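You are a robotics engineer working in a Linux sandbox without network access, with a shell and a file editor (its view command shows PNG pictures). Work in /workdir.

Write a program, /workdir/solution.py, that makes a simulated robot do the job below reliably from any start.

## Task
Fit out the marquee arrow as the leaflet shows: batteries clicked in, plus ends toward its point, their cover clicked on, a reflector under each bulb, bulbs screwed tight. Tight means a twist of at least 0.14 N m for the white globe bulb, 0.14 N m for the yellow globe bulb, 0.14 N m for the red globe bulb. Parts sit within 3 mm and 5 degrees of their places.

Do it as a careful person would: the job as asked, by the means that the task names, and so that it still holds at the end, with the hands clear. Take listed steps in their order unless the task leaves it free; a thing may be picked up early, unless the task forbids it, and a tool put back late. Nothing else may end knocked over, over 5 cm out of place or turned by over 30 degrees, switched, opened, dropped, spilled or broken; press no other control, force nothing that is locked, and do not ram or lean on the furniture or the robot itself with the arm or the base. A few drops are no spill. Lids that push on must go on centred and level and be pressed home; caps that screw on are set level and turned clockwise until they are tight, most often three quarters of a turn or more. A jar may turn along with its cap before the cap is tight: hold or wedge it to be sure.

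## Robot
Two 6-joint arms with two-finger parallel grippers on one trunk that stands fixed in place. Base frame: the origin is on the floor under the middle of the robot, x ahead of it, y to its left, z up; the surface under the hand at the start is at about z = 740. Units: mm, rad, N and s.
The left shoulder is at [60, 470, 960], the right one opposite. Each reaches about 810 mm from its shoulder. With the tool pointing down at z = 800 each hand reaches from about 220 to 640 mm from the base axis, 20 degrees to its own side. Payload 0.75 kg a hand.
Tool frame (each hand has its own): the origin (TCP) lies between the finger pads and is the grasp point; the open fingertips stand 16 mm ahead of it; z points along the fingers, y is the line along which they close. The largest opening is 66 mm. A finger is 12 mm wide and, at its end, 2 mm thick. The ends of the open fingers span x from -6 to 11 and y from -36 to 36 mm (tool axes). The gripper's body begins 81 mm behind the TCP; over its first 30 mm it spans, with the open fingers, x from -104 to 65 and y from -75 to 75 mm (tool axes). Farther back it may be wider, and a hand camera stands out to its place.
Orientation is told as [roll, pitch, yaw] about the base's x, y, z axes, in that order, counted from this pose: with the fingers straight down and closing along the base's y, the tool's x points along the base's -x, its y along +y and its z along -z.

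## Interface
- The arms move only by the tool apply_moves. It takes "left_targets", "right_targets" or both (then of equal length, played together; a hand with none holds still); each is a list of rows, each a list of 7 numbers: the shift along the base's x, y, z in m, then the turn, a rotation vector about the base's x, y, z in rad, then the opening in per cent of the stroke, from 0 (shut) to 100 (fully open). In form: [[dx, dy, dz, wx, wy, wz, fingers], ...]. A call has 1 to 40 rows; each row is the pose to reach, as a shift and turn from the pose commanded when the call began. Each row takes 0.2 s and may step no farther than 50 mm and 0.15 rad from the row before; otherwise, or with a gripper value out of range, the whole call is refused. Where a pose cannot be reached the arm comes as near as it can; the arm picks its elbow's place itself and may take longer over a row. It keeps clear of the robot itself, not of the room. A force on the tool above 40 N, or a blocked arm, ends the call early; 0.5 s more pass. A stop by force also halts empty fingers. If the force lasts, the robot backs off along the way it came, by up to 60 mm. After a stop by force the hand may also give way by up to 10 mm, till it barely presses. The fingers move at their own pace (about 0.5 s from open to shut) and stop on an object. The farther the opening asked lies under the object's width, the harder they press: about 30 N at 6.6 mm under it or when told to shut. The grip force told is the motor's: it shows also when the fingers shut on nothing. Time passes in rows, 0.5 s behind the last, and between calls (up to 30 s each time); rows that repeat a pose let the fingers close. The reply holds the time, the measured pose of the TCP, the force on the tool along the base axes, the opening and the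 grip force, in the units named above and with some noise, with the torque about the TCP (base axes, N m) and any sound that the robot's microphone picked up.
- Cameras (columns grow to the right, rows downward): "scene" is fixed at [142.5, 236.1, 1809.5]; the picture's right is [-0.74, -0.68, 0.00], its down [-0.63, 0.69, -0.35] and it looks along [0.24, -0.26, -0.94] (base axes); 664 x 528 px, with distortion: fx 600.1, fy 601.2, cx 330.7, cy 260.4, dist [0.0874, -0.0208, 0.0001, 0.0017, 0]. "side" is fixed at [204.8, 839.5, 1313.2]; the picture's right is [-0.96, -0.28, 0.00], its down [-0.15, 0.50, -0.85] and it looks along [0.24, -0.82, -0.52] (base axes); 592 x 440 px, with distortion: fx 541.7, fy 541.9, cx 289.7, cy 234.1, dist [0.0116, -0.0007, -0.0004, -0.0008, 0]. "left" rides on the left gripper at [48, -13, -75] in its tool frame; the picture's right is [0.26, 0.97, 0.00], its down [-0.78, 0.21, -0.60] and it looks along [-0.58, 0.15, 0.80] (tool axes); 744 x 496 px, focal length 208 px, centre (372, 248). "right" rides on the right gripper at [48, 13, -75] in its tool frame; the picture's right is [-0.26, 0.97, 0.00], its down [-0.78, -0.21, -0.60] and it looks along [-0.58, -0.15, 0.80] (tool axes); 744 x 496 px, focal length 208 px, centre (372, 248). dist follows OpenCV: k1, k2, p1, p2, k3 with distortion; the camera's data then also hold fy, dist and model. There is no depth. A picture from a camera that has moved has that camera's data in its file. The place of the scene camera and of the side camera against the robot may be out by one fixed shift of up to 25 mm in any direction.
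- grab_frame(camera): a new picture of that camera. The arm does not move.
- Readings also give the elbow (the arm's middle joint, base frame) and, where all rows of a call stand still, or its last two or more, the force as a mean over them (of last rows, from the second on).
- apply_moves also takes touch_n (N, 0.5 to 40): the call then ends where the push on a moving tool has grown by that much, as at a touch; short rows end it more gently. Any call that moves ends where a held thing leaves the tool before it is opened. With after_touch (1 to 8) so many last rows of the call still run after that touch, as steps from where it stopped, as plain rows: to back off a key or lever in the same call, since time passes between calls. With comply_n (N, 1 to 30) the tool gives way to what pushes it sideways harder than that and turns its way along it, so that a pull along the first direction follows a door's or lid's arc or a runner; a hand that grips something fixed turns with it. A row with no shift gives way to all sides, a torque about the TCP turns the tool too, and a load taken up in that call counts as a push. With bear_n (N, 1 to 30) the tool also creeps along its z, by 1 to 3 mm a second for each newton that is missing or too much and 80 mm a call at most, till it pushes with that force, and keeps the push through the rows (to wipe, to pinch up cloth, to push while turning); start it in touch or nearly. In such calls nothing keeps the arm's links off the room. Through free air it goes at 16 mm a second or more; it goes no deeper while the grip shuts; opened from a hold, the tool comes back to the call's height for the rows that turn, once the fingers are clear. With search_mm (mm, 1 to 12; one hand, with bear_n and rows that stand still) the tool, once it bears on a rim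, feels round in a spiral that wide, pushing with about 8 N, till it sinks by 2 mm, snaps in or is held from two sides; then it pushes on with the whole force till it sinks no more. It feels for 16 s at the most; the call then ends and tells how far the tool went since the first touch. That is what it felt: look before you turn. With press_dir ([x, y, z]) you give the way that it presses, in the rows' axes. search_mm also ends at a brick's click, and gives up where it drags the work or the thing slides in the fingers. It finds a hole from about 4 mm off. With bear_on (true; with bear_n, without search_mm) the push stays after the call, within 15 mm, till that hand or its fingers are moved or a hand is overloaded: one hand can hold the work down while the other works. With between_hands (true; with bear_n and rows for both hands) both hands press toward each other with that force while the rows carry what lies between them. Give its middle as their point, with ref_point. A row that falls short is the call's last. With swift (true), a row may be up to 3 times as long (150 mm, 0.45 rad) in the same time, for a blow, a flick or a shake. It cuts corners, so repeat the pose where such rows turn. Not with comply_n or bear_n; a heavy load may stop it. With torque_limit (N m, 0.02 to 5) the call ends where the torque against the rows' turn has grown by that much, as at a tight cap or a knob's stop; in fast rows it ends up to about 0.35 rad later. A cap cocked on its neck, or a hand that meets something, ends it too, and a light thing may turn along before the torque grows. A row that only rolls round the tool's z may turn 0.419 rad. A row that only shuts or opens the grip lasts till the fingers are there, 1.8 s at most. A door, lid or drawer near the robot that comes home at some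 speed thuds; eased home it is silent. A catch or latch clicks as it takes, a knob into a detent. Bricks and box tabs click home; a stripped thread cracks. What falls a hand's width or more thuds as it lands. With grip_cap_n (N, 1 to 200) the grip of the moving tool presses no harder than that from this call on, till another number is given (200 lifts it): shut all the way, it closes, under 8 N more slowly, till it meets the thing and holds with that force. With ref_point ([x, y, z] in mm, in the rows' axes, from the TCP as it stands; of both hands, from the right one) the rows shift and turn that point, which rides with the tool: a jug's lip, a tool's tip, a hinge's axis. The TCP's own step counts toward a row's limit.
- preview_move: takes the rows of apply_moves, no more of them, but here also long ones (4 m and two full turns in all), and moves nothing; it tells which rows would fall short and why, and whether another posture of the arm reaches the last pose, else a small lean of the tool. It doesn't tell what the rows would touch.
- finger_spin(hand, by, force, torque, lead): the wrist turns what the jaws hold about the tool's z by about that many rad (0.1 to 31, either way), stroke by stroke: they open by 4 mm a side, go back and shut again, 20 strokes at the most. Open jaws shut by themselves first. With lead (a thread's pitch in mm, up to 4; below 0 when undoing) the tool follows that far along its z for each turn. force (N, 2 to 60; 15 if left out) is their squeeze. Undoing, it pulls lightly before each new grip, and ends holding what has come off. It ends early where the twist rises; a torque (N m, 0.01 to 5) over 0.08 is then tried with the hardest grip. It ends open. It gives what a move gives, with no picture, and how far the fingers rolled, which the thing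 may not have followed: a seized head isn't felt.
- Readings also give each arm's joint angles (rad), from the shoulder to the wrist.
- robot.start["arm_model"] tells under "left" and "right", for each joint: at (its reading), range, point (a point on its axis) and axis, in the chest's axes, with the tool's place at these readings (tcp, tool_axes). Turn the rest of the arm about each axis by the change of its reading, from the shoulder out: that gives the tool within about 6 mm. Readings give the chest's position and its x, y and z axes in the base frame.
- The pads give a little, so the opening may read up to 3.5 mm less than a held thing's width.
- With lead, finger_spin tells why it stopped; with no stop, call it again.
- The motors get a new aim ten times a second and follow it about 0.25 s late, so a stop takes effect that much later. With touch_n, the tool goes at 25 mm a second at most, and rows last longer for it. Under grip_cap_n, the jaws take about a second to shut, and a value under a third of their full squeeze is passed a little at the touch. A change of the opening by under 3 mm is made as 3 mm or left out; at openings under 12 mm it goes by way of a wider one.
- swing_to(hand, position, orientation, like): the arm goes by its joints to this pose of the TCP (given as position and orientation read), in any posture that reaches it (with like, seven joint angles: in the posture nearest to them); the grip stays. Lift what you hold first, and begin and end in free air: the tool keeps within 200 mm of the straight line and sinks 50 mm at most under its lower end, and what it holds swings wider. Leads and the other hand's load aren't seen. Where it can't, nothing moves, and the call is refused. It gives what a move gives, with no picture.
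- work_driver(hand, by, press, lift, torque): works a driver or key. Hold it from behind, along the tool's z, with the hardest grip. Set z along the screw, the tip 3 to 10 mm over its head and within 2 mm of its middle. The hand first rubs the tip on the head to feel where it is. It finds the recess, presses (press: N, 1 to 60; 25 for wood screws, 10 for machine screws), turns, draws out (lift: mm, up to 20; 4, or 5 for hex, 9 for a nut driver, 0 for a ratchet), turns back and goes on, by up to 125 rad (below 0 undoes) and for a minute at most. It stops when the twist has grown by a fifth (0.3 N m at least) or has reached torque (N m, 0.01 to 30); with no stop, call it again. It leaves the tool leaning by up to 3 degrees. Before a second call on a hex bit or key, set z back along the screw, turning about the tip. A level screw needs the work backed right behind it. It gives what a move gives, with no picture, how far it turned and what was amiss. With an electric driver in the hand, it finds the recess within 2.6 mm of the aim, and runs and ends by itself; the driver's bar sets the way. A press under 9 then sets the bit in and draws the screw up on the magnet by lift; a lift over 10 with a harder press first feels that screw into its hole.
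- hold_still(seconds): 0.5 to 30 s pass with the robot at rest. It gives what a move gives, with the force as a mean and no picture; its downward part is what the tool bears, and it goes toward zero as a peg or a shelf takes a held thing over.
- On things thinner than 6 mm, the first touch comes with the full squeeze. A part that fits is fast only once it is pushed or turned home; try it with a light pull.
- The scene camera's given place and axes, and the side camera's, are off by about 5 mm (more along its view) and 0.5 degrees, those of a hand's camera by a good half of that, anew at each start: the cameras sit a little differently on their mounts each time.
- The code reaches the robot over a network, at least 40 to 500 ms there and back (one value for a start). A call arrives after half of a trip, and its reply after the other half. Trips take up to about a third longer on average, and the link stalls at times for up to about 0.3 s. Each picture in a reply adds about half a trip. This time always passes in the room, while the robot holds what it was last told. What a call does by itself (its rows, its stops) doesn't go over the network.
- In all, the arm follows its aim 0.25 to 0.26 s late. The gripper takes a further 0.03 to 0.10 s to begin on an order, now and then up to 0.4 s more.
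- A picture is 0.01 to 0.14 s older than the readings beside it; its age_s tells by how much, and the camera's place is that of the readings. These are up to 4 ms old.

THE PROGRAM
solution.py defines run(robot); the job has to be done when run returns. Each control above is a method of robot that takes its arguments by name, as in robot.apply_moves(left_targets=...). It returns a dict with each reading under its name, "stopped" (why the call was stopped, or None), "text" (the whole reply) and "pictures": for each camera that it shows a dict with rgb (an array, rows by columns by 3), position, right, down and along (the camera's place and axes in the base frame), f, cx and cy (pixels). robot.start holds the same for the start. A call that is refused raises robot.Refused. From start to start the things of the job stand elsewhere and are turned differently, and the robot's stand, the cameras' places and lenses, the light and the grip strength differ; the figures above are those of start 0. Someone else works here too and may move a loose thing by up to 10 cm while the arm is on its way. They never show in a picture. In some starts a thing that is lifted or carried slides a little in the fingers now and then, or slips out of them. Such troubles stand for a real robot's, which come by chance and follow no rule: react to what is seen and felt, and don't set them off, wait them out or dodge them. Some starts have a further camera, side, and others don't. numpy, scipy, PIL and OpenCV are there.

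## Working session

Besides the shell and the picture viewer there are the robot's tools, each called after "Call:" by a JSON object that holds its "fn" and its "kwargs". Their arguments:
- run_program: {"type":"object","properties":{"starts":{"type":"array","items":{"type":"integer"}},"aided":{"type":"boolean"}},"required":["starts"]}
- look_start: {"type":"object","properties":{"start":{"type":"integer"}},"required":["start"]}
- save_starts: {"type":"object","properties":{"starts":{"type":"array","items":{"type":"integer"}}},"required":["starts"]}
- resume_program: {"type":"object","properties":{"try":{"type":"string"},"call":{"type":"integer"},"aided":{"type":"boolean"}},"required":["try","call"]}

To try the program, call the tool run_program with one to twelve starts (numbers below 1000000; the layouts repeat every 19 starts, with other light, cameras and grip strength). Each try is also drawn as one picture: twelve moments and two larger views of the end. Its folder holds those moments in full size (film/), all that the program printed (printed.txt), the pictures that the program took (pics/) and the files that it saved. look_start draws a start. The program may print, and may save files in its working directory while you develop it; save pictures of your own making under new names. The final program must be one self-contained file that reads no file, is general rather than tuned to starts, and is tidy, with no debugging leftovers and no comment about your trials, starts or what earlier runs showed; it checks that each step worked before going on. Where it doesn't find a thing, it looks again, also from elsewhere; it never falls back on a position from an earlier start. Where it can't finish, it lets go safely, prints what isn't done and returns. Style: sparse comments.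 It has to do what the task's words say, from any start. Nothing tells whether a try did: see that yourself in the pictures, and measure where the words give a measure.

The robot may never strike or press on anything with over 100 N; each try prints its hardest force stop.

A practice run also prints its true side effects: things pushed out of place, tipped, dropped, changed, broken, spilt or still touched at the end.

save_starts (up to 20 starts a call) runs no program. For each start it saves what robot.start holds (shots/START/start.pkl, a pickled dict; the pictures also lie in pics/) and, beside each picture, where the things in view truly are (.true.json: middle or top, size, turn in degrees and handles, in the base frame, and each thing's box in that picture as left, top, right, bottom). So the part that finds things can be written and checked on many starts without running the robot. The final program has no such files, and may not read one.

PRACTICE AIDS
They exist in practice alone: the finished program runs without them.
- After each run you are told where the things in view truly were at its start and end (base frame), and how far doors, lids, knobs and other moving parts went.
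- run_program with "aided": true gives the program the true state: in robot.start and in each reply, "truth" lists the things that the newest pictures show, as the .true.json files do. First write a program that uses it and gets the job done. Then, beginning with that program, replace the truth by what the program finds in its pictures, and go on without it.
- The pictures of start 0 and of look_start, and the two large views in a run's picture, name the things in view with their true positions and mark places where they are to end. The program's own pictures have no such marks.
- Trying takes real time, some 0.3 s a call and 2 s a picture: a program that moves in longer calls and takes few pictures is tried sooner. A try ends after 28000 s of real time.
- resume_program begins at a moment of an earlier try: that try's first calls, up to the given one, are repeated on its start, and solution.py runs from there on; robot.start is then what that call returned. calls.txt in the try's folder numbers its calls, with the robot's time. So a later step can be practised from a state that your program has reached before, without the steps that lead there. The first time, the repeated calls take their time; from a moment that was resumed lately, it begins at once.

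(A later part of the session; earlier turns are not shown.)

Call:
{"fn": "run_program", "kwargs": {"starts": [25,29,33,5,8,11,12,16,18], "aided": true}}

```text
start 25: the program ran to its end; ended at 1356 s after 803 calls; force stops 0; side effects: none; picture: runs/029_start25/film.png
truly, at the start (base frame, mm): red marquee arrow middle [514.0, 31.0, 752.0], turned -92.0 degrees; silver reflector middle [410.0, 490.0, 752.0], turned 96.0 degrees; silver reflector middle [417.0, 412.0, 752.0], turned 96.0 degrees; silver reflector middle [425.0, 335.0, 752.0], turned 96.0 degrees; silver reflector middle [508.0, 463.0, 752.0], turned 96.0 degrees; silver reflector middle [516.0, 380.0, 752.0], turned 96.0 degrees; green battery middle [326.0, 474.0, 751.0], turned -84.0 degrees; green battery middle [333.0, 404.0, 751.0], turned 96.0 degrees; green battery middle [340.0, 334.0, 751.0], turned -84.0 degrees; battery cover middle [366.0, -306.0, 754.0], turned -92.0 degrees; white globe bulb middle [451.0, -349.0, 775.0], turned 88.0 degrees; white globe bulb middle [622.0, -233.0, 766.0], turned -10.0 degrees; yellow globe bulb middle [539.0, -386.0, 775.0], turned 88.0 degrees; yellow globe bulb middle [454.0, -269.0, 775.0], turned 88.0 degrees; red globe bulb middle [487.0, -204.0, 776.0], turned 74.0 degrees; reflector tray middle [442.0, 415.0, 746.0], turned -84.0 degrees
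truly, at the end (base frame, mm): red marquee arrow middle [504.0, 16.0, 752.0], turned -93.0 degrees; silver reflector middle [507.0, 84.0, 753.0], turned -97.0 degrees; silver reflector middle [503.0, 14.0, 753.0], turned -45.0 degrees; silver reflector middle [545.0, -43.0, 753.0], turned -88.0 degrees; silver reflector middle [455.0, -37.0, 753.0], turned -80.0 degrees; silver reflector middle [496.0, -96.0, 753.0], turned 162.0 degrees; green battery middle [511.0, 154.0, 756.0], turned -94.0 degrees; green battery middle [529.0, 153.0, 757.0], turned -94.0 degrees; green battery middle [493.0, 155.0, 756.0], turned -94.0 degrees; battery cover middle [511.0, 154.0, 769.0], turned 87.0 degrees; white globe bulb middle [503.0, 14.0, 781.0], turned -126.0 degrees; white globe bulb middle [507.0, 84.0, 781.0], turned 29.0 degrees; yellow globe bulb middle [545.0, -42.0, 781.0], turned -116.0 degrees; yellow globe bulb middle [455.0, -37.0, 781.0], turned -136.0 degrees; red globe bulb middle [497.0, -96.0, 781.0], turned 118.0 degrees; reflector tray middle [442.0, 415.0, 746.0], turned -84.0 degrees
Trying again: the fingers do not open
Trying again: stopped in row 15 (right hand): the held thing left the tool; the commanded pose is now the measured one
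Trying again: the white is not where it was seen
Trying again: the white is not where it was seen

start 29: the program ran to its end; ended at 2308 s after 1353 calls; force stops 0; side effects: none; picture: runs/029_start29/film.png
truly, at the start (base frame, mm): red marquee arrow middle [575.0, 42.0, 752.0], turned -91.0 degrees; silver reflector middle [513.0, 443.0, 752.0], turned 90.0 degrees; silver reflector middle [513.0, 365.0, 752.0], turned 90.0 degrees; silver reflector middle [513.0, 287.0, 752.0], turned 90.0 degrees; silver reflector middle [608.0, 407.0, 752.0], turned 90.0 degrees; silver reflector middle [608.0, 323.0, 752.0], turned 90.0 degrees; green battery middle [428.0, 435.0, 751.0], turned -90.0 degrees; green battery middle [428.0, 365.0, 751.0], turned 90.0 degrees; green battery middle [428.0, 295.0, 751.0], turned -90.0 degrees; battery cover middle [463.0, -307.0, 754.0], turned -90.0 degrees; white globe bulb middle [538.0, -345.0, 775.0], turned 90.0 degrees; white globe bulb middle [523.0, -164.0, 766.0], turned 90.0 degrees; yellow globe bulb middle [628.0, -379.0, 775.0], turned 90.0 degrees; yellow globe bulb middle [538.0, -265.0, 775.0], turned 90.0 degrees; red globe bulb middle [628.0, -305.0, 775.0], turned 90.0 degrees; bulb tray middle [538.0, -305.0, 749.0], turned -90.0 degrees
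truly, at the end (base frame, mm): red marquee arrow middle [563.0, 37.0, 752.0], turned -88.0 degrees; silver reflector middle [560.0, 105.0, 753.0], turned 37.0 degrees; silver reflector middle [564.0, 35.0, 753.0], turned -70.0 degrees; silver reflector middle [611.0, -17.0, 753.0], turned 169.0 degrees; silver reflector middle [520.0, -21.0, 753.0], turned -21.0 degrees; silver reflector middle [567.0, -75.0, 753.0], turned 107.0 degrees; green battery middle [558.0, 175.0, 756.0], turned -89.0 degrees; green battery middle [576.0, 175.0, 757.0], turned -89.0 degrees; green battery middle [540.0, 174.0, 756.0], turned -88.0 degrees; battery cover middle [558.0, 175.0, 769.0], turned 91.0 degrees; white globe bulb middle [563.0, 35.0, 781.0], turned -48.0 degrees; white globe bulb middle [560.0, 105.0, 781.0], turned -28.0 degrees; yellow globe bulb middle [610.0, -18.0, 781.0], turned -38.0 degrees; yellow globe bulb middle [520.0, -21.0, 781.0], turned -38.0 degrees; red globe bulb middle [566.0, -75.0, 781.0], turned -48.0 degrees; reflector tray middle [537.0, 365.0, 746.0], turned -90.0 degrees
Trying again: the reflector is not where it was seen
Trying again: stopped in row 8 (right hand): the held thing left the tool; the commanded pose is now the measured one
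Trying again: the white is not seen in the hand
Trying again: the arrow cannot be slid where it is needed
Trying again: the arrow cannot be slid where it is needed

start 33: the program ran to its end; ended at 1278 s after 834 calls; force stops 0; side effects: none; picture: runs/029_start33/film.png
truly, at the start (base frame, mm): red marquee arrow middle [454.0, -16.0, 752.0], turned -169.0 degrees; silver reflector middle [427.0, 423.0, 752.0], turned 84.0 degrees; silver reflector middle [419.0, 346.0, 752.0], turned 84.0 degrees; silver reflector middle [410.0, 268.0, 752.0], turned 84.0 degrees; silver reflector middle [546.0, 371.0, 752.0], turned 170.0 degrees; silver reflector middle [508.0, 293.0, 752.0], turned 84.0 degrees; green battery middle [342.0, 425.0, 751.0], turned -96.0 degrees; green battery middle [334.0, 355.0, 751.0], turned 84.0 degrees; green battery middle [326.0, 285.0, 751.0], turned -96.0 degrees; battery cover middle [353.0, -253.0, 754.0], turned 49.0 degrees; white globe bulb middle [449.0, -349.0, 775.0], turned 94.0 degrees; white globe bulb middle [532.0, -229.0, 775.0], turned 94.0 degrees; yellow globe bulb middle [541.0, -377.0, 775.0], turned 94.0 degrees; yellow globe bulb middle [444.0, -269.0, 775.0], turned 94.0 degrees; red globe bulb middle [601.0, -189.0, 755.0], turned 79.0 degrees; reflector tray middle [443.0, 343.0, 746.0], turned -96.0 degrees
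truly, at the end (base frame, mm): red marquee arrow middle [436.0, -15.0, 752.0], turned -171.0 degrees; silver reflector middle [503.0, -5.0, 753.0], turned -3.0 degrees; silver reflector middle [433.0, -16.0, 753.0], turned 80.0 degrees; silver reflector middle [387.0, -67.0, 753.0], turned -156.0 degrees; silver reflector middle [324.0, -32.0, 753.0], turned 141.0 degrees; silver reflector middle [373.0, 21.0, 753.0], turned 83.0 degrees; green battery middle [572.0, 7.0, 756.0], turned -171.0 degrees; green battery middle [575.0, -11.0, 756.0], turned -170.0 degrees; green battery middle [569.0, 25.0, 756.0], turned -171.0 degrees; battery cover middle [572.0, 7.0, 769.0], turned 9.0 degrees; white globe bulb middle [434.0, -15.0, 781.0], turned -25.0 degrees; white globe bulb middle [503.0, -4.0, 781.0], turned -58.0 degrees; yellow globe bulb middle [387.0, -68.0, 781.0], turned -27.0 degrees; yellow globe bulb middle [373.0, 21.0, 781.0], turned -38.0 degrees; red globe bulb middle [325.0, -33.0, 781.0], turned 7.0 degrees; reflector tray middle [443.0, 343.0, 746.0], turned -96.0 degrees

start 5: the program ran to its end; ended at 1221 s after 798 calls; force stops 0; side effects: none; picture: runs/029_start5/film.png
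truly, at the start (base frame, mm): red marquee arrow middle [418.0, -21.0, 752.0], turned -89.0 degrees; silver reflector middle [363.0, 393.0, 752.0], turned 90.0 degrees; silver reflector middle [363.0, 315.0, 752.0], turned 90.0 degrees; silver reflector middle [363.0, 237.0, 752.0], turned 90.0 degrees; silver reflector middle [497.0, 364.0, 752.0], turned -142.0 degrees; silver reflector middle [491.0, 253.0, 752.0], turned -152.0 degrees; green battery middle [278.0, 385.0, 751.0], turned -90.0 degrees; green battery middle [278.0, 315.0, 751.0], turned 90.0 degrees; green battery middle [278.0, 245.0, 751.0], turned -90.0 degrees; battery cover middle [338.0, -360.0, 754.0], turned -87.0 degrees; white globe bulb middle [427.0, -395.0, 775.0], turned 93.0 degrees; white globe bulb middle [345.0, -291.0, 759.0], turned -74.0 degrees; yellow globe bulb middle [519.0, -423.0, 775.0], turned 93.0 degrees; yellow globe bulb middle [422.0, -315.0, 775.0], turned 93.0 degrees; red globe bulb middle [515.0, -349.0, 775.0], turned 93.0 degrees; reflector tray middle [388.0, 315.0, 746.0], turned -90.0 degrees
truly, at the end (base frame, mm): red marquee arrow middle [407.0, -19.0, 752.0], turned -87.0 degrees; silver reflector middle [405.0, 48.0, 753.0], turned 38.0 degrees; silver reflector middle [408.0, -21.0, 753.0], turned 21.0 degrees; silver reflector middle [455.0, -73.0, 753.0], turned 102.0 degrees; silver reflector middle [366.0, -77.0, 753.0], turned 138.0 degrees; silver reflector middle [413.0, -131.0, 753.0], turned 157.0 degrees; green battery middle [401.0, 119.0, 756.0], turned -88.0 degrees; green battery middle [419.0, 120.0, 757.0], turned -88.0 degrees; green battery middle [383.0, 118.0, 756.0], turned -88.0 degrees; battery cover middle [401.0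, 119.0, 769.0], turned -87.0 degrees; white globe bulb middle [404.0, 49.0, 781.0], turned -44.0 degrees; white globe bulb middle [407.0, -21.0, 781.0], turned -154.0 degrees; yellow globe bulb middle [455.0, -73.0, 781.0], turned -39.0 degrees; yellow globe bulb middle [365.0, -77.0, 781.0], turned -64.0 degrees; red globe bulb middle [413.0, -131.0, 781.0], turned -53.0 degrees; orange t-shirt middle [547.0, -640.0, 775.0], its own corners (two of the hem, then the upper outer ends) [[467.0, -635.0, 742.0], [542.0, -617.0, 741.0], [564.0, -738.0, 741.0], [487.0, -567.0, 743.0]], the middle of its top edge [639.0, -692.0, 742.0], 17% lying open
Trying again: stopped in row 13 (right hand): the held thing left the tool; the commanded pose is now the measured one

start 8: the program ran to its end; ended at 1042 s after 562 calls; force stops 0; side effects: none; picture: runs/029_start8/film.png
truly, at the start (base frame, mm): red marquee arrow middle [448.0, -83.0, 752.0], turned -166.0 degrees; silver reflector middle [419.0, 329.0, 752.0], turned 94.0 degrees; silver reflector middle [425.0, 251.0, 752.0], turned 94.0 degrees; silver reflector middle [430.0, 173.0, 752.0], turned 94.0 degrees; silver reflector middle [548.0, 322.0, 752.0], turned -94.0 degrees; silver reflector middle [564.0, 199.0, 752.0], turned -61.0 degrees; green battery middle [335.0, 315.0, 751.0], turned -86.0 degrees; green battery middle [340.0, 245.0, 751.0], turned 94.0 degrees; green battery middle [345.0, 176.0, 751.0], turned -86.0 degrees; battery cover middle [375.0, -371.0, 754.0], turned 37.0 degrees; white globe bulb middle [461.0, -449.0, 775.0], turned 97.0 degrees; white globe bulb middle [537.0, -325.0, 775.0], turned 97.0 degrees; yellow globe bulb middle [554.0, -472.0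, 775.0], turned 97.0 degrees; yellow globe bulb middle [451.0, -369.0, 775.0], turned 97.0 degrees; red globe bulb middle [625.0, -283.0, 755.0], turned -1.0 degrees; reflector tray middle [450.0, 253.0, 746.0], turned -86.0 degrees
truly, at the end (base frame, mm): red marquee arrow middle [397.0, -67.0, 752.0], turned 178.0 degrees; silver reflector middle [466.0, -69.0, 753.0], turned 2.0 degrees; silver reflector middle [394.0, -68.0, 753.0], turned 3.0 degrees; silver reflector middle [348.0, 119.0, 757.0], turned 74.0 degrees; silver reflector middle [339.0, -111.0, 753.0], turned -137.0 degrees; silver reflector middle [342.0, -20.0, 753.0], turned -63.0 degrees; green battery middle [535.0, -73.0, 756.0], turned 178.0 degrees; green battery middle [534.0, -90.0, 756.0], turned 178.0 degrees; green battery middle [536.0, -55.0, 756.0], turned 178.0 degrees; battery cover middle [535.0, -72.0, 769.0], turned -2.0 degrees; white globe bulb middle [461.0, -449.0, 775.0], turned 97.0 degrees; white globe bulb middle [537.0, -325.0, 775.0], turned 97.0 degrees; yellow globe bulb middle [554.0, -472.0, 775.0], turned 97.0 degrees; yellow globe bulb middle [451.0, -369.0, 775.0], turned 97.0 degrees; red globe bulb middle [625.0, -283.0, 755.0], turned -1.0 degrees; bulb tray middle [456.0, -409.0, 749.0], turned -83.0 degrees
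Trying again: the cover is not where it was seen
Trying again: the reflector is not seen in the hand
Trying again: the reflector is not seen in the hand
Trying again: the reflector is not where it was seen
Trying again: the reflector is not where it was seen
Trying again: stopped in row 5 (left hand): the held thing left the tool; the commanded pose is now the measured one
Trying again: the reflector is not where it was seen
Trying again: the reflector is not where it was seen
Trying again: the reflector is not where it was seen
Trying again: the reflector is not where it was seen
Trying again: the reflector is not where it was seen
Trying again: the reflector is not where it was seen
Trying again: the reflector is not where it was seen
Trying again: the reflector is not where it was seen
Trying again: the reflector is not where it was seen

start 11: the program ran to its end; ended at 1264 s after 834 calls; force stops 0; side effects: none; picture: runs/029_start11/film.png
truly, at the start (base frame, mm): red marquee arrow middle [492.0, 47.0, 752.0], turned 180.0 degrees; silver reflector middle [473.0, 416.0, 752.0], turned 92.0 degrees; silver reflector middle [476.0, 338.0, 752.0], turned 92.0 degrees; silver reflector middle [479.0, 260.0, 752.0], turned 92.0 degrees; silver reflector middle [569.0, 384.0, 752.0], turned 92.0 degrees; silver reflector middle [611.0, 280.0, 752.0], turned 36.0 degrees; green battery middle [388.0, 405.0, 751.0], turned -88.0 degrees; green battery middle [391.0, 335.0, 751.0], turned 92.0 degrees; green battery middle [394.0, 265.0, 751.0], turned -88.0 degrees; battery cover middle [403.0, -309.0, 754.0], turned -89.0 degrees; white globe bulb middle [491.0, -348.0, 775.0], turned 91.0 degrees; white globe bulb middle [464.0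, -154.0, 755.0], turned -100.0 degrees; yellow globe bulb middle [581.0, -380.0, 775.0], turned 91.0 degrees; yellow globe bulb middle [489.0, -268.0, 775.0], turned 91.0 degrees; red globe bulb middle [425.0, -225.0, 759.0], turned -8.0 degrees; bulb tray middle [490.0, -308.0, 749.0], turned -89.0 degrees
truly, at the end (base frame, mm): red marquee arrow middle [481.0, 44.0, 752.0], turned -177.0 degrees; silver reflector middle [549.0, 46.0, 753.0], turned -57.0 degrees; silver reflector middle [479.0, 43.0, 753.0], turned 115.0 degrees; silver reflector middle [427.0, -4.0, 753.0], turned 8.0 degrees; silver reflector middle [422.0, 86.0, 753.0], turned 68.0 degrees; silver reflector middle [368.0, 38.0, 753.0], turned -17.0 degrees; green battery middle [619.0, 50.0, 756.0], turned -177.0 degrees; green battery middle [619.0, 32.0, 756.0], turned -178.0 degrees; green battery middle [618.0, 68.0, 756.0], turned -178.0 degrees; battery cover middle [619.0, 50.0, 769.0], turned 3.0 degrees; white globe bulb middle [479.0, 44.0, 781.0], turned -66.0 degrees; white globe bulb middle [549.0, 47.0, 781.0], turned -2.0 degrees; yellow globe bulb middle [427.0, -3.0, 781.0], turned -67.0 degrees; yellow globe bulb middle [423.0, 86.0, 781.0], turned -66.0 degrees; red globe bulb middle [369.0, 39.0, 781.0], turned -43.0 degrees; reflector tray middle [501.0, 339.0, 746.0], turned -88.0 degrees
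Trying again: stopped in row 11 (right hand): the held thing left the tool; the commanded pose is now the measured one

start 12: the program ran to its end; ended at 1273 s after 741 calls; force stops 0; side effects: none; picture: runs/029_start12/film.png
truly, at the start (base frame, mm): red marquee arrow middle [462.0, 35.0, 752.0], turned -94.0 degrees; silver reflector middle [421.0, 476.0, 752.0], turned 89.0 degrees; silver reflector middle [419.0, 398.0, 752.0], turned 89.0 degrees; silver reflector middle [418.0, 320.0, 752.0], turned 89.0 degrees; silver reflector middle [515.0, 439.0, 752.0], turned 89.0 degrees; silver reflector middle [514.0, 355.0, 752.0], turned 89.0 degrees; green battery middle [335.0, 469.0, 751.0], turned -91.0 degrees; green battery middle [334.0, 399.0, 751.0], turned 89.0 degrees; green battery middle [333.0, 329.0, 751.0], turned -91.0 degrees; battery cover middle [351.0, -305.0, 754.0], turned -90.0 degrees; white globe bulb middle [438.0, -345.0, 775.0], turned 90.0 degrees; white globe bulb middle [636.0, -259.0, 755.0], turned 15.0 degrees; yellow globe bulb middle [528.0, -379.0, 775.0], turned 90.0 degrees; yellow globe bulb middle [438.0, -265.0, 775.0], turned 90.0 degrees; red globe bulb middle [528.0, -305.0, 775.0], turned 90.0 degrees; reflector tray middle [444.0, 398.0, 746.0], turned -91.0 degrees
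truly, at the end (base frame, mm): red marquee arrow middle [445.0, 27.0, 752.0], turned -97.0 degrees; silver reflector middle [453.0, 94.0, 753.0], turned 23.0 degrees; silver reflector middle [444.0, 24.0, 753.0], turned 169.0 degrees; silver reflector middle [484.0, -34.0, 753.0], turned -107.0 degrees; silver reflector middle [394.0, -24.0, 753.0], turned 143.0 degrees; silver reflector middle [431.0, -85.0, 753.0], turned 120.0 degrees; green battery middle [462.0, 164.0, 756.0], turned -98.0 degrees; green battery middle [480.0, 162.0, 756.0], turned -98.0 degrees; green battery middle [444.0, 166.0, 756.0], turned -97.0 degrees; battery cover middle [462.0, 164.0, 769.0], turned -97.0 degrees; white globe bulb middle [445.0, 25.0, 781.0], turned 24.0 degrees; white globe bulb middle [453.0, 94.0, 781.0], turned 48.0 degrees; yellow globe bulb middle [483.0, -34.0, 781.0], turned 34.0 degrees; yellow globe bulb middle [394.0, -23.0, 781.0], turned 24.0 degrees; red globe bulb middle [431.0, -84.0, 781.0], turned 44.0 degrees; reflector tray middle [443.0, 398.0, 746.0], turned -91.0 degrees

start 16: the program ran to its end; ended at 1204 s after 809 calls; force stops 0; side effects: none; picture: runs/029_start16/film.png
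truly, at the start (base frame, mm): red marquee arrow middle [472.0, 77.0, 752.0], turned -85.0 degrees; silver reflector middle [421.0, 498.0, 752.0], turned 91.0 degrees; silver reflector middle [422.0, 420.0, 752.0], turned 91.0 degrees; silver reflector middle [423.0, 342.0, 752.0], turned 91.0 degrees; silver reflector middle [516.0, 463.0, 752.0], turned 91.0 degrees; silver reflector middle [517.0, 379.0, 752.0], turned 91.0 degrees; green battery middle [336.0, 489.0, 751.0], turned -89.0 degrees; green battery middle [337.0, 419.0, 751.0], turned 91.0 degrees; green battery middle [338.0, 349.0, 751.0], turned -89.0 degrees; battery cover middle [366.0, -213.0, 754.0], turned -91.0 degrees; white globe bulb middle [438.0, -295.0, 775.0], turned 90.0 degrees; white globe bulb middle [528.0, -181.0, 775.0], turned 90.0 degrees; yellow globe bulb middle [528.0, -329.0, 775.0], turned 90.0 degrees; yellow globe bulb middle [438.0, -215.0, 775.0], turned 90.0 degrees; red globe bulb middle [688.0, -272.0, 755.0], turned -170.0 degrees; bulb tray middle [438.0, -255.0, 749.0], turned -90.0 degrees
truly, at the end (base frame, mm): red marquee arrow middle [460.0, 69.0, 752.0], turned -83.0 degrees; silver reflector middle [452.0, 135.0, 753.0], turned -82.0 degrees; silver reflector middle [460.0, 66.0, 753.0], turned -21.0 degrees; silver reflector middle [511.0, 18.0, 753.0], turned 76.0 degrees; silver reflector middle [422.0, 7.0, 753.0], turned -22.0 degrees; silver reflector middle [474.0, -43.0, 753.0], turned -42.0 degrees; green battery middle [426.0, 204.0, 757.0], turned -84.0 degrees; green battery middle [443.0, 206.0, 756.0], turned -84.0 degrees; green battery middle [461.0, 208.0, 756.0], turned -84.0 degrees; battery cover middle [443.0, 206.0, 769.0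], turned -83.0 degrees; white globe bulb middle [460.0, 67.0, 781.0], turned -135.0 degrees; white globe bulb middle [452.0, 136.0, 781.0], turned -114.0 degrees; yellow globe bulb middle [512.0, 19.0, 781.0], turned -53.0 degrees; yellow globe bulb middle [422.0, 8.0, 781.0], turned -63.0 degrees; red globe bulb middle [474.0, -42.0, 781.0], turned 30.0 degrees; reflector tray middle [446.0, 420.0, 746.0], turned -89.0 degrees

start 18: the program ran to its end; ended at 1238 s after 724 calls; force stops 0; side effects: none; picture: runs/029_start18/film.png
truly, at the start (base frame, mm): red marquee arrow middle [453.0, -77.0, 752.0], turned -91.0 degrees; silver reflector middle [376.0, 377.0, 752.0], turned 84.0 degrees; silver reflector middle [367.0, 300.0, 752.0], turned 84.0 degrees; silver reflector middle [359.0, 222.0, 752.0], turned 84.0 degrees; silver reflector middle [467.0, 293.0, 752.0], turned -139.0 degrees; silver reflector middle [485.0, 216.0, 752.0], turned 163.0 degrees; green battery middle [290.0, 378.0, 751.0], turned -96.0 degrees; green battery middle [283.0, 309.0, 751.0], turned 84.0 degrees; green battery middle [275.0, 239.0, 751.0], turned -96.0 degrees; battery cover middle [308.0, -358.0, 754.0], turned -48.0 degrees; white globe bulb middle [388.0, -445.0, 775.0], turned 90.0 degrees; white globe bulb middle [560.0, -434.0, 755.0], turned -75.0 degrees; yellow globe bulb middle [478.0, -479.0, 775.0], turned 90.0 degrees; yellow globe bulb middle [388.0, -365.0, 775.0], turned 90.0 degrees; red globe bulb middle [478.0, -405.0, 775.0], turned 90.0 degrees; bulb tray middle [388.0, -405.0, 749.0], turned -90.0 degrees
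truly, at the end (base frame, mm): red marquee arrow middle [451.0, -75.0, 752.0], turned -94.0 degrees; silver reflector middle [455.0, -7.0, 753.0], turned 51.0 degrees; silver reflector middle [450.0, -77.0, 753.0], turned -43.0 degrees; silver reflector middle [492.0, -133.0, 753.0], turned -111.0 degrees; silver reflector middle [402.0, -128.0, 753.0], turned -82.0 degrees; silver reflector middle [443.0, -187.0, 753.0], turned 148.0 degrees; green battery middle [459.0, 62.0, 756.0], turned -94.0 degrees; green battery middle [477.0, 61.0, 756.0], turned -94.0 degrees; green battery middle [442.0, 63.0, 756.0], turned -94.0 degrees; battery cover middle [459.0, 62.0, 769.0], turned -94.0 degrees; white globe bulb middle [451.0, -77.0, 781.0], turned -8.0 degrees; white globe bulb middle [455.0, -8.0, 781.0], turned -103.0 degrees; yellow globe bulb middle [492.0, -134.0, 781.0], turned -24.0 degrees; yellow globe bulb middle [402.0, -128.0, 781.0], turned -24.0 degrees; red globe bulb middle [444.0, -187.0, 781.0], turned -14.0 degrees; bulb tray middle [386.0, -405.0, 749.0], turned -90.0 degrees
Trying again: the reflector sticks on its socket
Trying again: the reflector is not where it was seen
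```

```bash
cd /workdir; cat > tt <<'E'
#!/bin/bash
# tt RUN [lines before]
sed 's/\.0\([],]\)/\1/g; s/  */ /g; s/\[ /[/g; s/ \]/]/g; s/; the commanded pose is now the measured one//' /workdir/runs/$1/trace.txt | grep -v -E "listed|checkpoint trouble" | grep -B${2:-6} -A${3:-0} TROUBLE | cut -c1-${W:-170}
E
chmod +x tt; ./tt 029_start8 9 | head -120
```

```text
[191] press 8 [-0.75 1.16 -0.41] [0.2 0.7 4.1] False
[192] press 12 [-0.65 1.17 -1.02] [-1.6 1.4 7.4] False
[193] press 16 [-0.55 1.17 -1.22] [-1.9 2.5 13.3] False
[194] press 20 [-0.14 0.88 -1.43] [1.7 -4. 17.1] False
[195] press 24 [-0.14 0.88 -1.53] [-2. 3.9 21.9] False
[196] press 28 [-0.14 0.77 -1.92] [-2.1 6.2 25.1] False
[197] press 32 [0.26 0.49 -2.13] [4.8 -5.4 31.1] False
[198] checkpoint ('cover', 0)
[201] inspect cover [367.84 -374.11 742.39] [0. 0. 1.] from [-10.45 -4.58 -1.61] 0.317 19 TRUE [386, -399, 754] y37 t0
[201] TROUBLE the cover is not where it was seen
--
[288] slid 6 [-0.83 -0.25 4.65 0. -0. 0.] [-12.1 -13.5 -6.4] [0.39 -0.08 0.02] 2.7
[294] scene arrow (array([396.31, -68.16, 3.11]), 0.7157360406091371) had [398.03 -67.26 3.11] TRUE [397, -67, 752] y178 t0
[296] inspect reflector [428.17 172.94 744.24] [-0. -0.01 1.] from [-0.07 1.01 0.24] 0.944 51 TRUE [430, 174, 752] y94 t0
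[296] grasp [427.87 174. 768.54] slant 0.445 axis in hand [-0.43 0. -0.9] True
[299] near [0.15 -0.47 -0.3] 0.852 46
[301] settled [0.05 0.41 -0.36]
[302] gripped 47.1 9.2 [1.28 -0.6 -0.16]
[304] held [9.43 -0.08 23.35] [-0.44 0.01 -0.9] moved [-0.7 1.11 1.45 1.56 4.18 -0.74] 0.477 21
[306] held [8.98 -0.06 23.12] [-0.44 -0. -0.9] moved [-0.45 0.02 -0.23 -12.69 1.77 6.27] 0.341 15
[306] TROUBLE the reflector is not seen in the hand
[309] scene arrow (array([396.27, -68.18, 3.11]), 0.748730964467005) had [396.31 -68.16 3.11] TRUE [397, -67, 752] y178 t0
[309] trays [-0.29 0.14 -0.] [-0.12 0.5 -0.01]
[311] held [14.12 0. 14.96] [-0.55 -0.01 -0.83] moved [4.69 0.08 -8.39 -18.93 128.34 10.92] 0.341 14
[311] TROUBLE the reflector is not seen in the hand
[312] put down [342.08 181.67 768.98] 0.45 [0.01 -0. 1.] 1 -3
[319] scene arrow (array([396.3 , -68.19, 3.11]), 0.7309644670050761) had [396.27 -68.18 3.11] TRUE [397, -67, 752] y178 t0
[319] trays [-1.79 -0.14 -3.14] [-0.05 -0.57 0.01]
[321] inspect reflector [343.61 185.85 746.23] [0. -0.02 1.] from [-0.72 1.93 2.23] 0.704 38 TRUE [346, 187, 754] y78 t6
[321] grasp [343.46 186.58 770.54] slant 0.43 axis in hand [-0.43 -0. -0.9] True
[324] near [0.2 -0.87 -1.24] 0.352 19
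[324] TROUBLE the reflector is not where it was seen
[327] scene arrow (array([396.39, -68.16, 3.11]), 0.7436548223350253) had [396.3 -68.19 3.11] TRUE [397, -67, 752] y178 t0
[327] trays [0.09 -1.9 0.] [0.25 0.11 0.]
[329] inspect reflector [343.48 186.05 746.65] [0.01 -0.02 1.] from [-0.85 2.13 2.65] 0.741 40 TRUE [346, 187, 754] y78 t6
[329] grasp [343.58 186.73 770.97] slant 0.426 axis in hand [-0.43 -0. -0.9] True
[332] near [0.62 -1.23 -1.76] 0.352 19
[332] TROUBLE the reflector is not where it was seen
--
[359] seated reflector 2 [-0.06 -0.78 0.02 4.5 11.4 -0.01] 0.431 31 TRUE [339, -111, 753] y-137 t0
[359] checkpoint ('reflector', 3)
[361] inspect reflector [343.21 186.21 746.92] [0.01 -0.02 1.] from [-1.11 2.3 2.92] 0.741 40 TRUE [346, 187, 754] y78 t6
[361] grasp [345.3 184.05 770.86] slant 0.0242 axis in hand [0. 0. -1.] True
[364] near [0.16 -0.31 -0.52] 0.704 38
[366] settled [-0.69 -0.47 -0.37]
[367] gripped 47.4 10 [1.31 -0.37 -0.38]
[369] held [1.94 0.29 23.32] [-0.07 -0.03 -1.] moved [-1.9 0.84 -0.3 -21.69 54.97 1.02] 0.889 40
[370] stopped: stopped in row 5 (left hand): the held thing left the tool
[370] TROUBLE stopped in row 5 (left hand): the held thing left the tool
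--
[389] arrow [0.32 0.15 -0.12 0.8 -0.94 2.13] 0.791 151
[391] held [3.78 0.01 21.95] [-0.15 0. -0.99] moved [0.13 0.05 0.02 -1.56 5.07 0.25] 0.864 38
[391] arrow [-0.13 -0.25 0.02 1.17 -0.98 -0.5] 0.817 152
[395] peck 0 [1.59 0.15 12.88] [0.6 -1.8 2.5]
[396] set [-1.15 0.36 0.77] [0.8 -2.7 1.8]
[400] arrow [-0.14 0.26 0.04 1.67 -1.01 0.39] 0.823 177
[400] seated reflector 3 [-0.4 0.53 -0.36 1.75 4.82 0.02] 0.847 61 TRUE [342, -20, 753] y-63 t0
[400] checkpoint ('reflector', 4)
[402] inspect reflector [343.75 121.87 751.58] [0. 0. 1.] from [0.73 3.82 11.58] 0.389 21 TRUE [348, 119, 757] y74 t24
[402] TROUBLE the reflector is not where it was seen
[405] scene arrow (array([396.25, -68.15, 3.11]), 0.7146596858638743) had [396.34 -68.02 3.11] TRUE [397, -67, 752] y178 t0
[405] trays [-0.73 0.47 3.13] [-0.28 0.07 -0.]
[406] scene arrow (array([396.24, -68.19, 3.11]), 0.6989528795811518) had [396.25 -68.15 3.11] TRUE [397, -67, 752] y178 t0
[406] trays [-0.13 0.14 -0.] [-0.09 0.04 -0.]
[422] inspect reflector [343.91 121.76 751.45] [-0. -0. 1.] from [0.9 3.71 11.45] 0.352 19 TRUE [348, 119, 757] y74 t24
[422] TROUBLE the reflector is not where it was seen
[425] scene arrow (array([396.14, -68.1 , 3.11]), 0.7198952879581152) had [396.24 -68.19 3.11] TRUE [397, -67, 752] y178 t0
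[425] trays [-0.02 -0.08 0.] [0.28 -0.06 0.]
[426] scene arrow (array([396.18, -68.08, 3.11]), 0.6858638743455497) had [396.14 -68.1 3.11] TRUE [397, -67, 752] y178 t0
[426] trays [0.07 -0.19 0.] [-0.05 -0.07 0.]
[442] inspect reflector [355.45 145.38 744.] [0. 0. 1.] from [11.25 -2.5 0.] 0 0 TRUE [348, 119, 757] y74 t24
[442] TROUBLE the reflector is not where it was seen
[445] scene arrow (array([396.15, -68.09, 3.11]), 0.6858638743455497) had [396.18 -68.08 3.11] TRUE [397, -67, 752] y178 t0
[445] trays [0.01 0.08 0.] [0.09 -0.03 0.]
[446] scene arrow (array([396.22, -68.17, 3.11]), 0.6544502617801047) had [396.15 -68.09 3.11] TRUE [397, -67, 752] y178 t0
[446] trays [-0.04 0.18 -0.] [0.01 -0.02 -0.]
[461] inspect reflector [555.13 -357.29 759.19] [0. 0. 1.] from [10.99 -1.77 0.19] 0 0 TRUE [466, -69, 753] y2 t0
[461] TROUBLE the reflector is not where it was seen
[464] scene arrow (array([396.18, -68.1 , 3.11]), 0.7068062827225131) had [396.22 -68.17 3.11] TRUE [397, -67, 752] y178 t0
[464] trays [-0.01 -0.13 0.] [-0.21 0.05 -0.]
[465] scene arrow (array([396.24, -68.15, 3.11]), 0.6910994764397905) had [396.18 -68.1 3.11] TRUE [397, -67, 752] y178 t0
[465] trays [-0.03 0.13 0.] [0.18 0.04 0.]
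[481] inspect reflector [459.62 -510.08 761.] [0. 0. 1.] from [-6.25 10. 17.] 0 0 TRUE [339, -111, 753] y-137 t0
[481] TROUBLE the reflector is not where it was seen
[484] scene arrow (array([396.15, -68.13, 3.11]), 0.693717277486911) had [396.24 -68.15 3.11] TRUE [397, -67, 752] y178 t0
[484] trays [0.15 -0.54 0.] [-0.33 -0.05 -0.]
[485] scene arrow (array([396.21, -68.16, 3.11]), 0.7041884816753927) had [396.15 -68.13 3.11] TRUE [397, -67, 752] y178 t0
[485] trays [-0.17 0.58 -0.] [0.4 0.05 0.]
[500] inspect reflector [477.19 -577.49 757.] [0. 0. 1.] from [8.75 -7.5 17.] 0 0 TRUE [339, -111, 753] y-137 t0
[500] TROUBLE the reflector is not where it was seen
[503] scene arrow (array([396.25, -68.14, 3.11]), 0.7094240837696335) had [396.21 -68.16 3.11] TRUE [397, -67, 752] y178 t0
[503] trays [0.04 -0.05 0.] [-0.05 0.02 -0.]
[504] scene arrow (array([396.24, -68.14, 3.11]), 0.6963350785340314) had [396.25 -68.14 3.11] TRUE [397, -67, 752] y178 t0
[504] trays [0.08 -0.1 -0.] [-0.32 -0.04 0.]
[520] inspect reflector [343.15 121.97 752.39] [-0.01 0.01 1.] from [0.13 3.92 12.39] 0.333 18 TRUE [348, 119, 757] y74 t24
[520] TROUBLE the reflector is not where it was seen
[523] scene arrow (array([396.15, -68.12, 3.11]), 0.6780104712041884) had [396.24 -68.14 3.11] TRUE [397, -67, 752] y178 t0
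[523] trays [-0.08 0.03 -0.] [0.26 0.07 -0.]
[524] scene arrow (array([396.22, -68.16, 3.11]), 0.7277486910994765) had [396.15 -68.12 3.11] TRUE [397, -67, 752] y178 t0
[524] trays [-0.02 0.01 0.] [0.43 0.1 -0.]
[541] inspect reflector [351.71 158.62 739.] [0. 0. 1.] from [7.5 8.75 -5.] 0 0 TRUE [348, 119, 757] y74 t24
[541] TROUBLE the reflector is not where it was seen
[545] scene arrow (array([396.25, -68.17, 3.11]), 0.7172774869109948) had [396.22 -68.16 3.11] TRUE [397, -67, 752] y178 t0
[545] trays [1.15 -0.4 0.01] [-0.6 -0.11 0.]
[546] scene arrow (array([396.17, -68.16, 3.11]), 0.6701570680628273) had [396.25 -68.17 3.11] TRUE [397, -67, 752] y178 t0
[546] trays [-1.17 0.46 -0.01] [0.42 -0.12 -0.]
[561] inspect reflector [555.1 -357.31 759.12] [-0. 0. 1.] from [11.03 -3.52 0.12] 0 0 TRUE [466, -69, 753] y2 t0
[561] TROUBLE the reflector is not where it was seen
```

View /workdir/runs/029_start8/film.png

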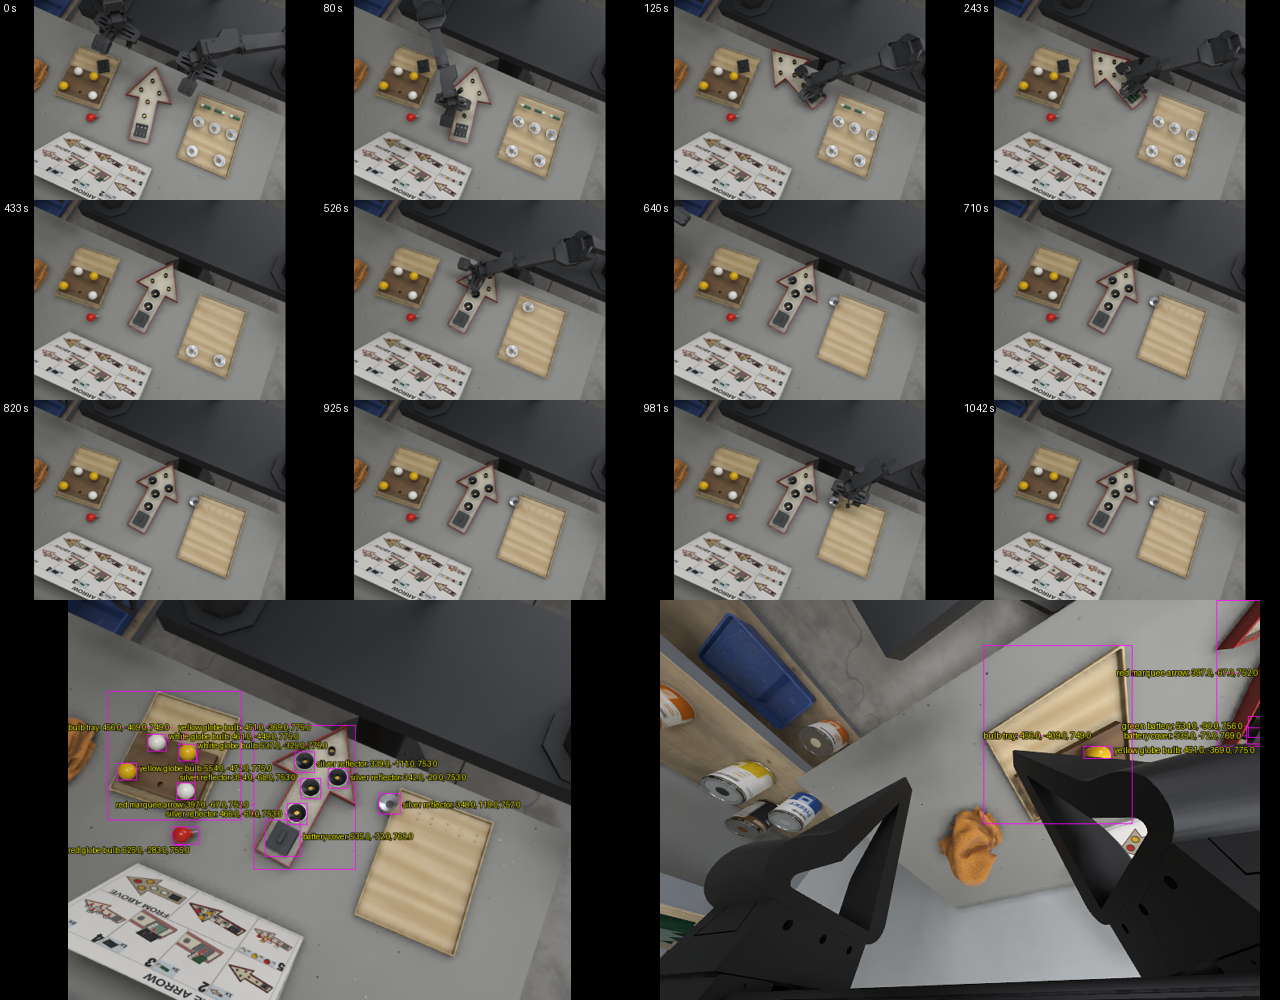

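```bash
cd /workdir; ls; wc -l src/*.py; ls runs | tail -20
```

```text
build.py
dev
pics
py
runs
shots
solution.py
src
start0
sub.py
tmp
trc
tt
   370 src/a_core.py
   269 src/b_see.py
    84 src/c_cal.py
   130 src/d_parts.py
   185 src/e_survey.py
   255 src/f_bench.py
   666 src/g_hand.py
   278 src/h_job.py
  2237 total
025_start29
025_start33
025_start34
026_start21
026_start25
026_start29
026_start3
026_start33
026_start34
027_start25
028_start25
029_start11
029_start12
029_start16
029_start18
029_start25
029_start29
029_start33
029_start5
029_start8
```

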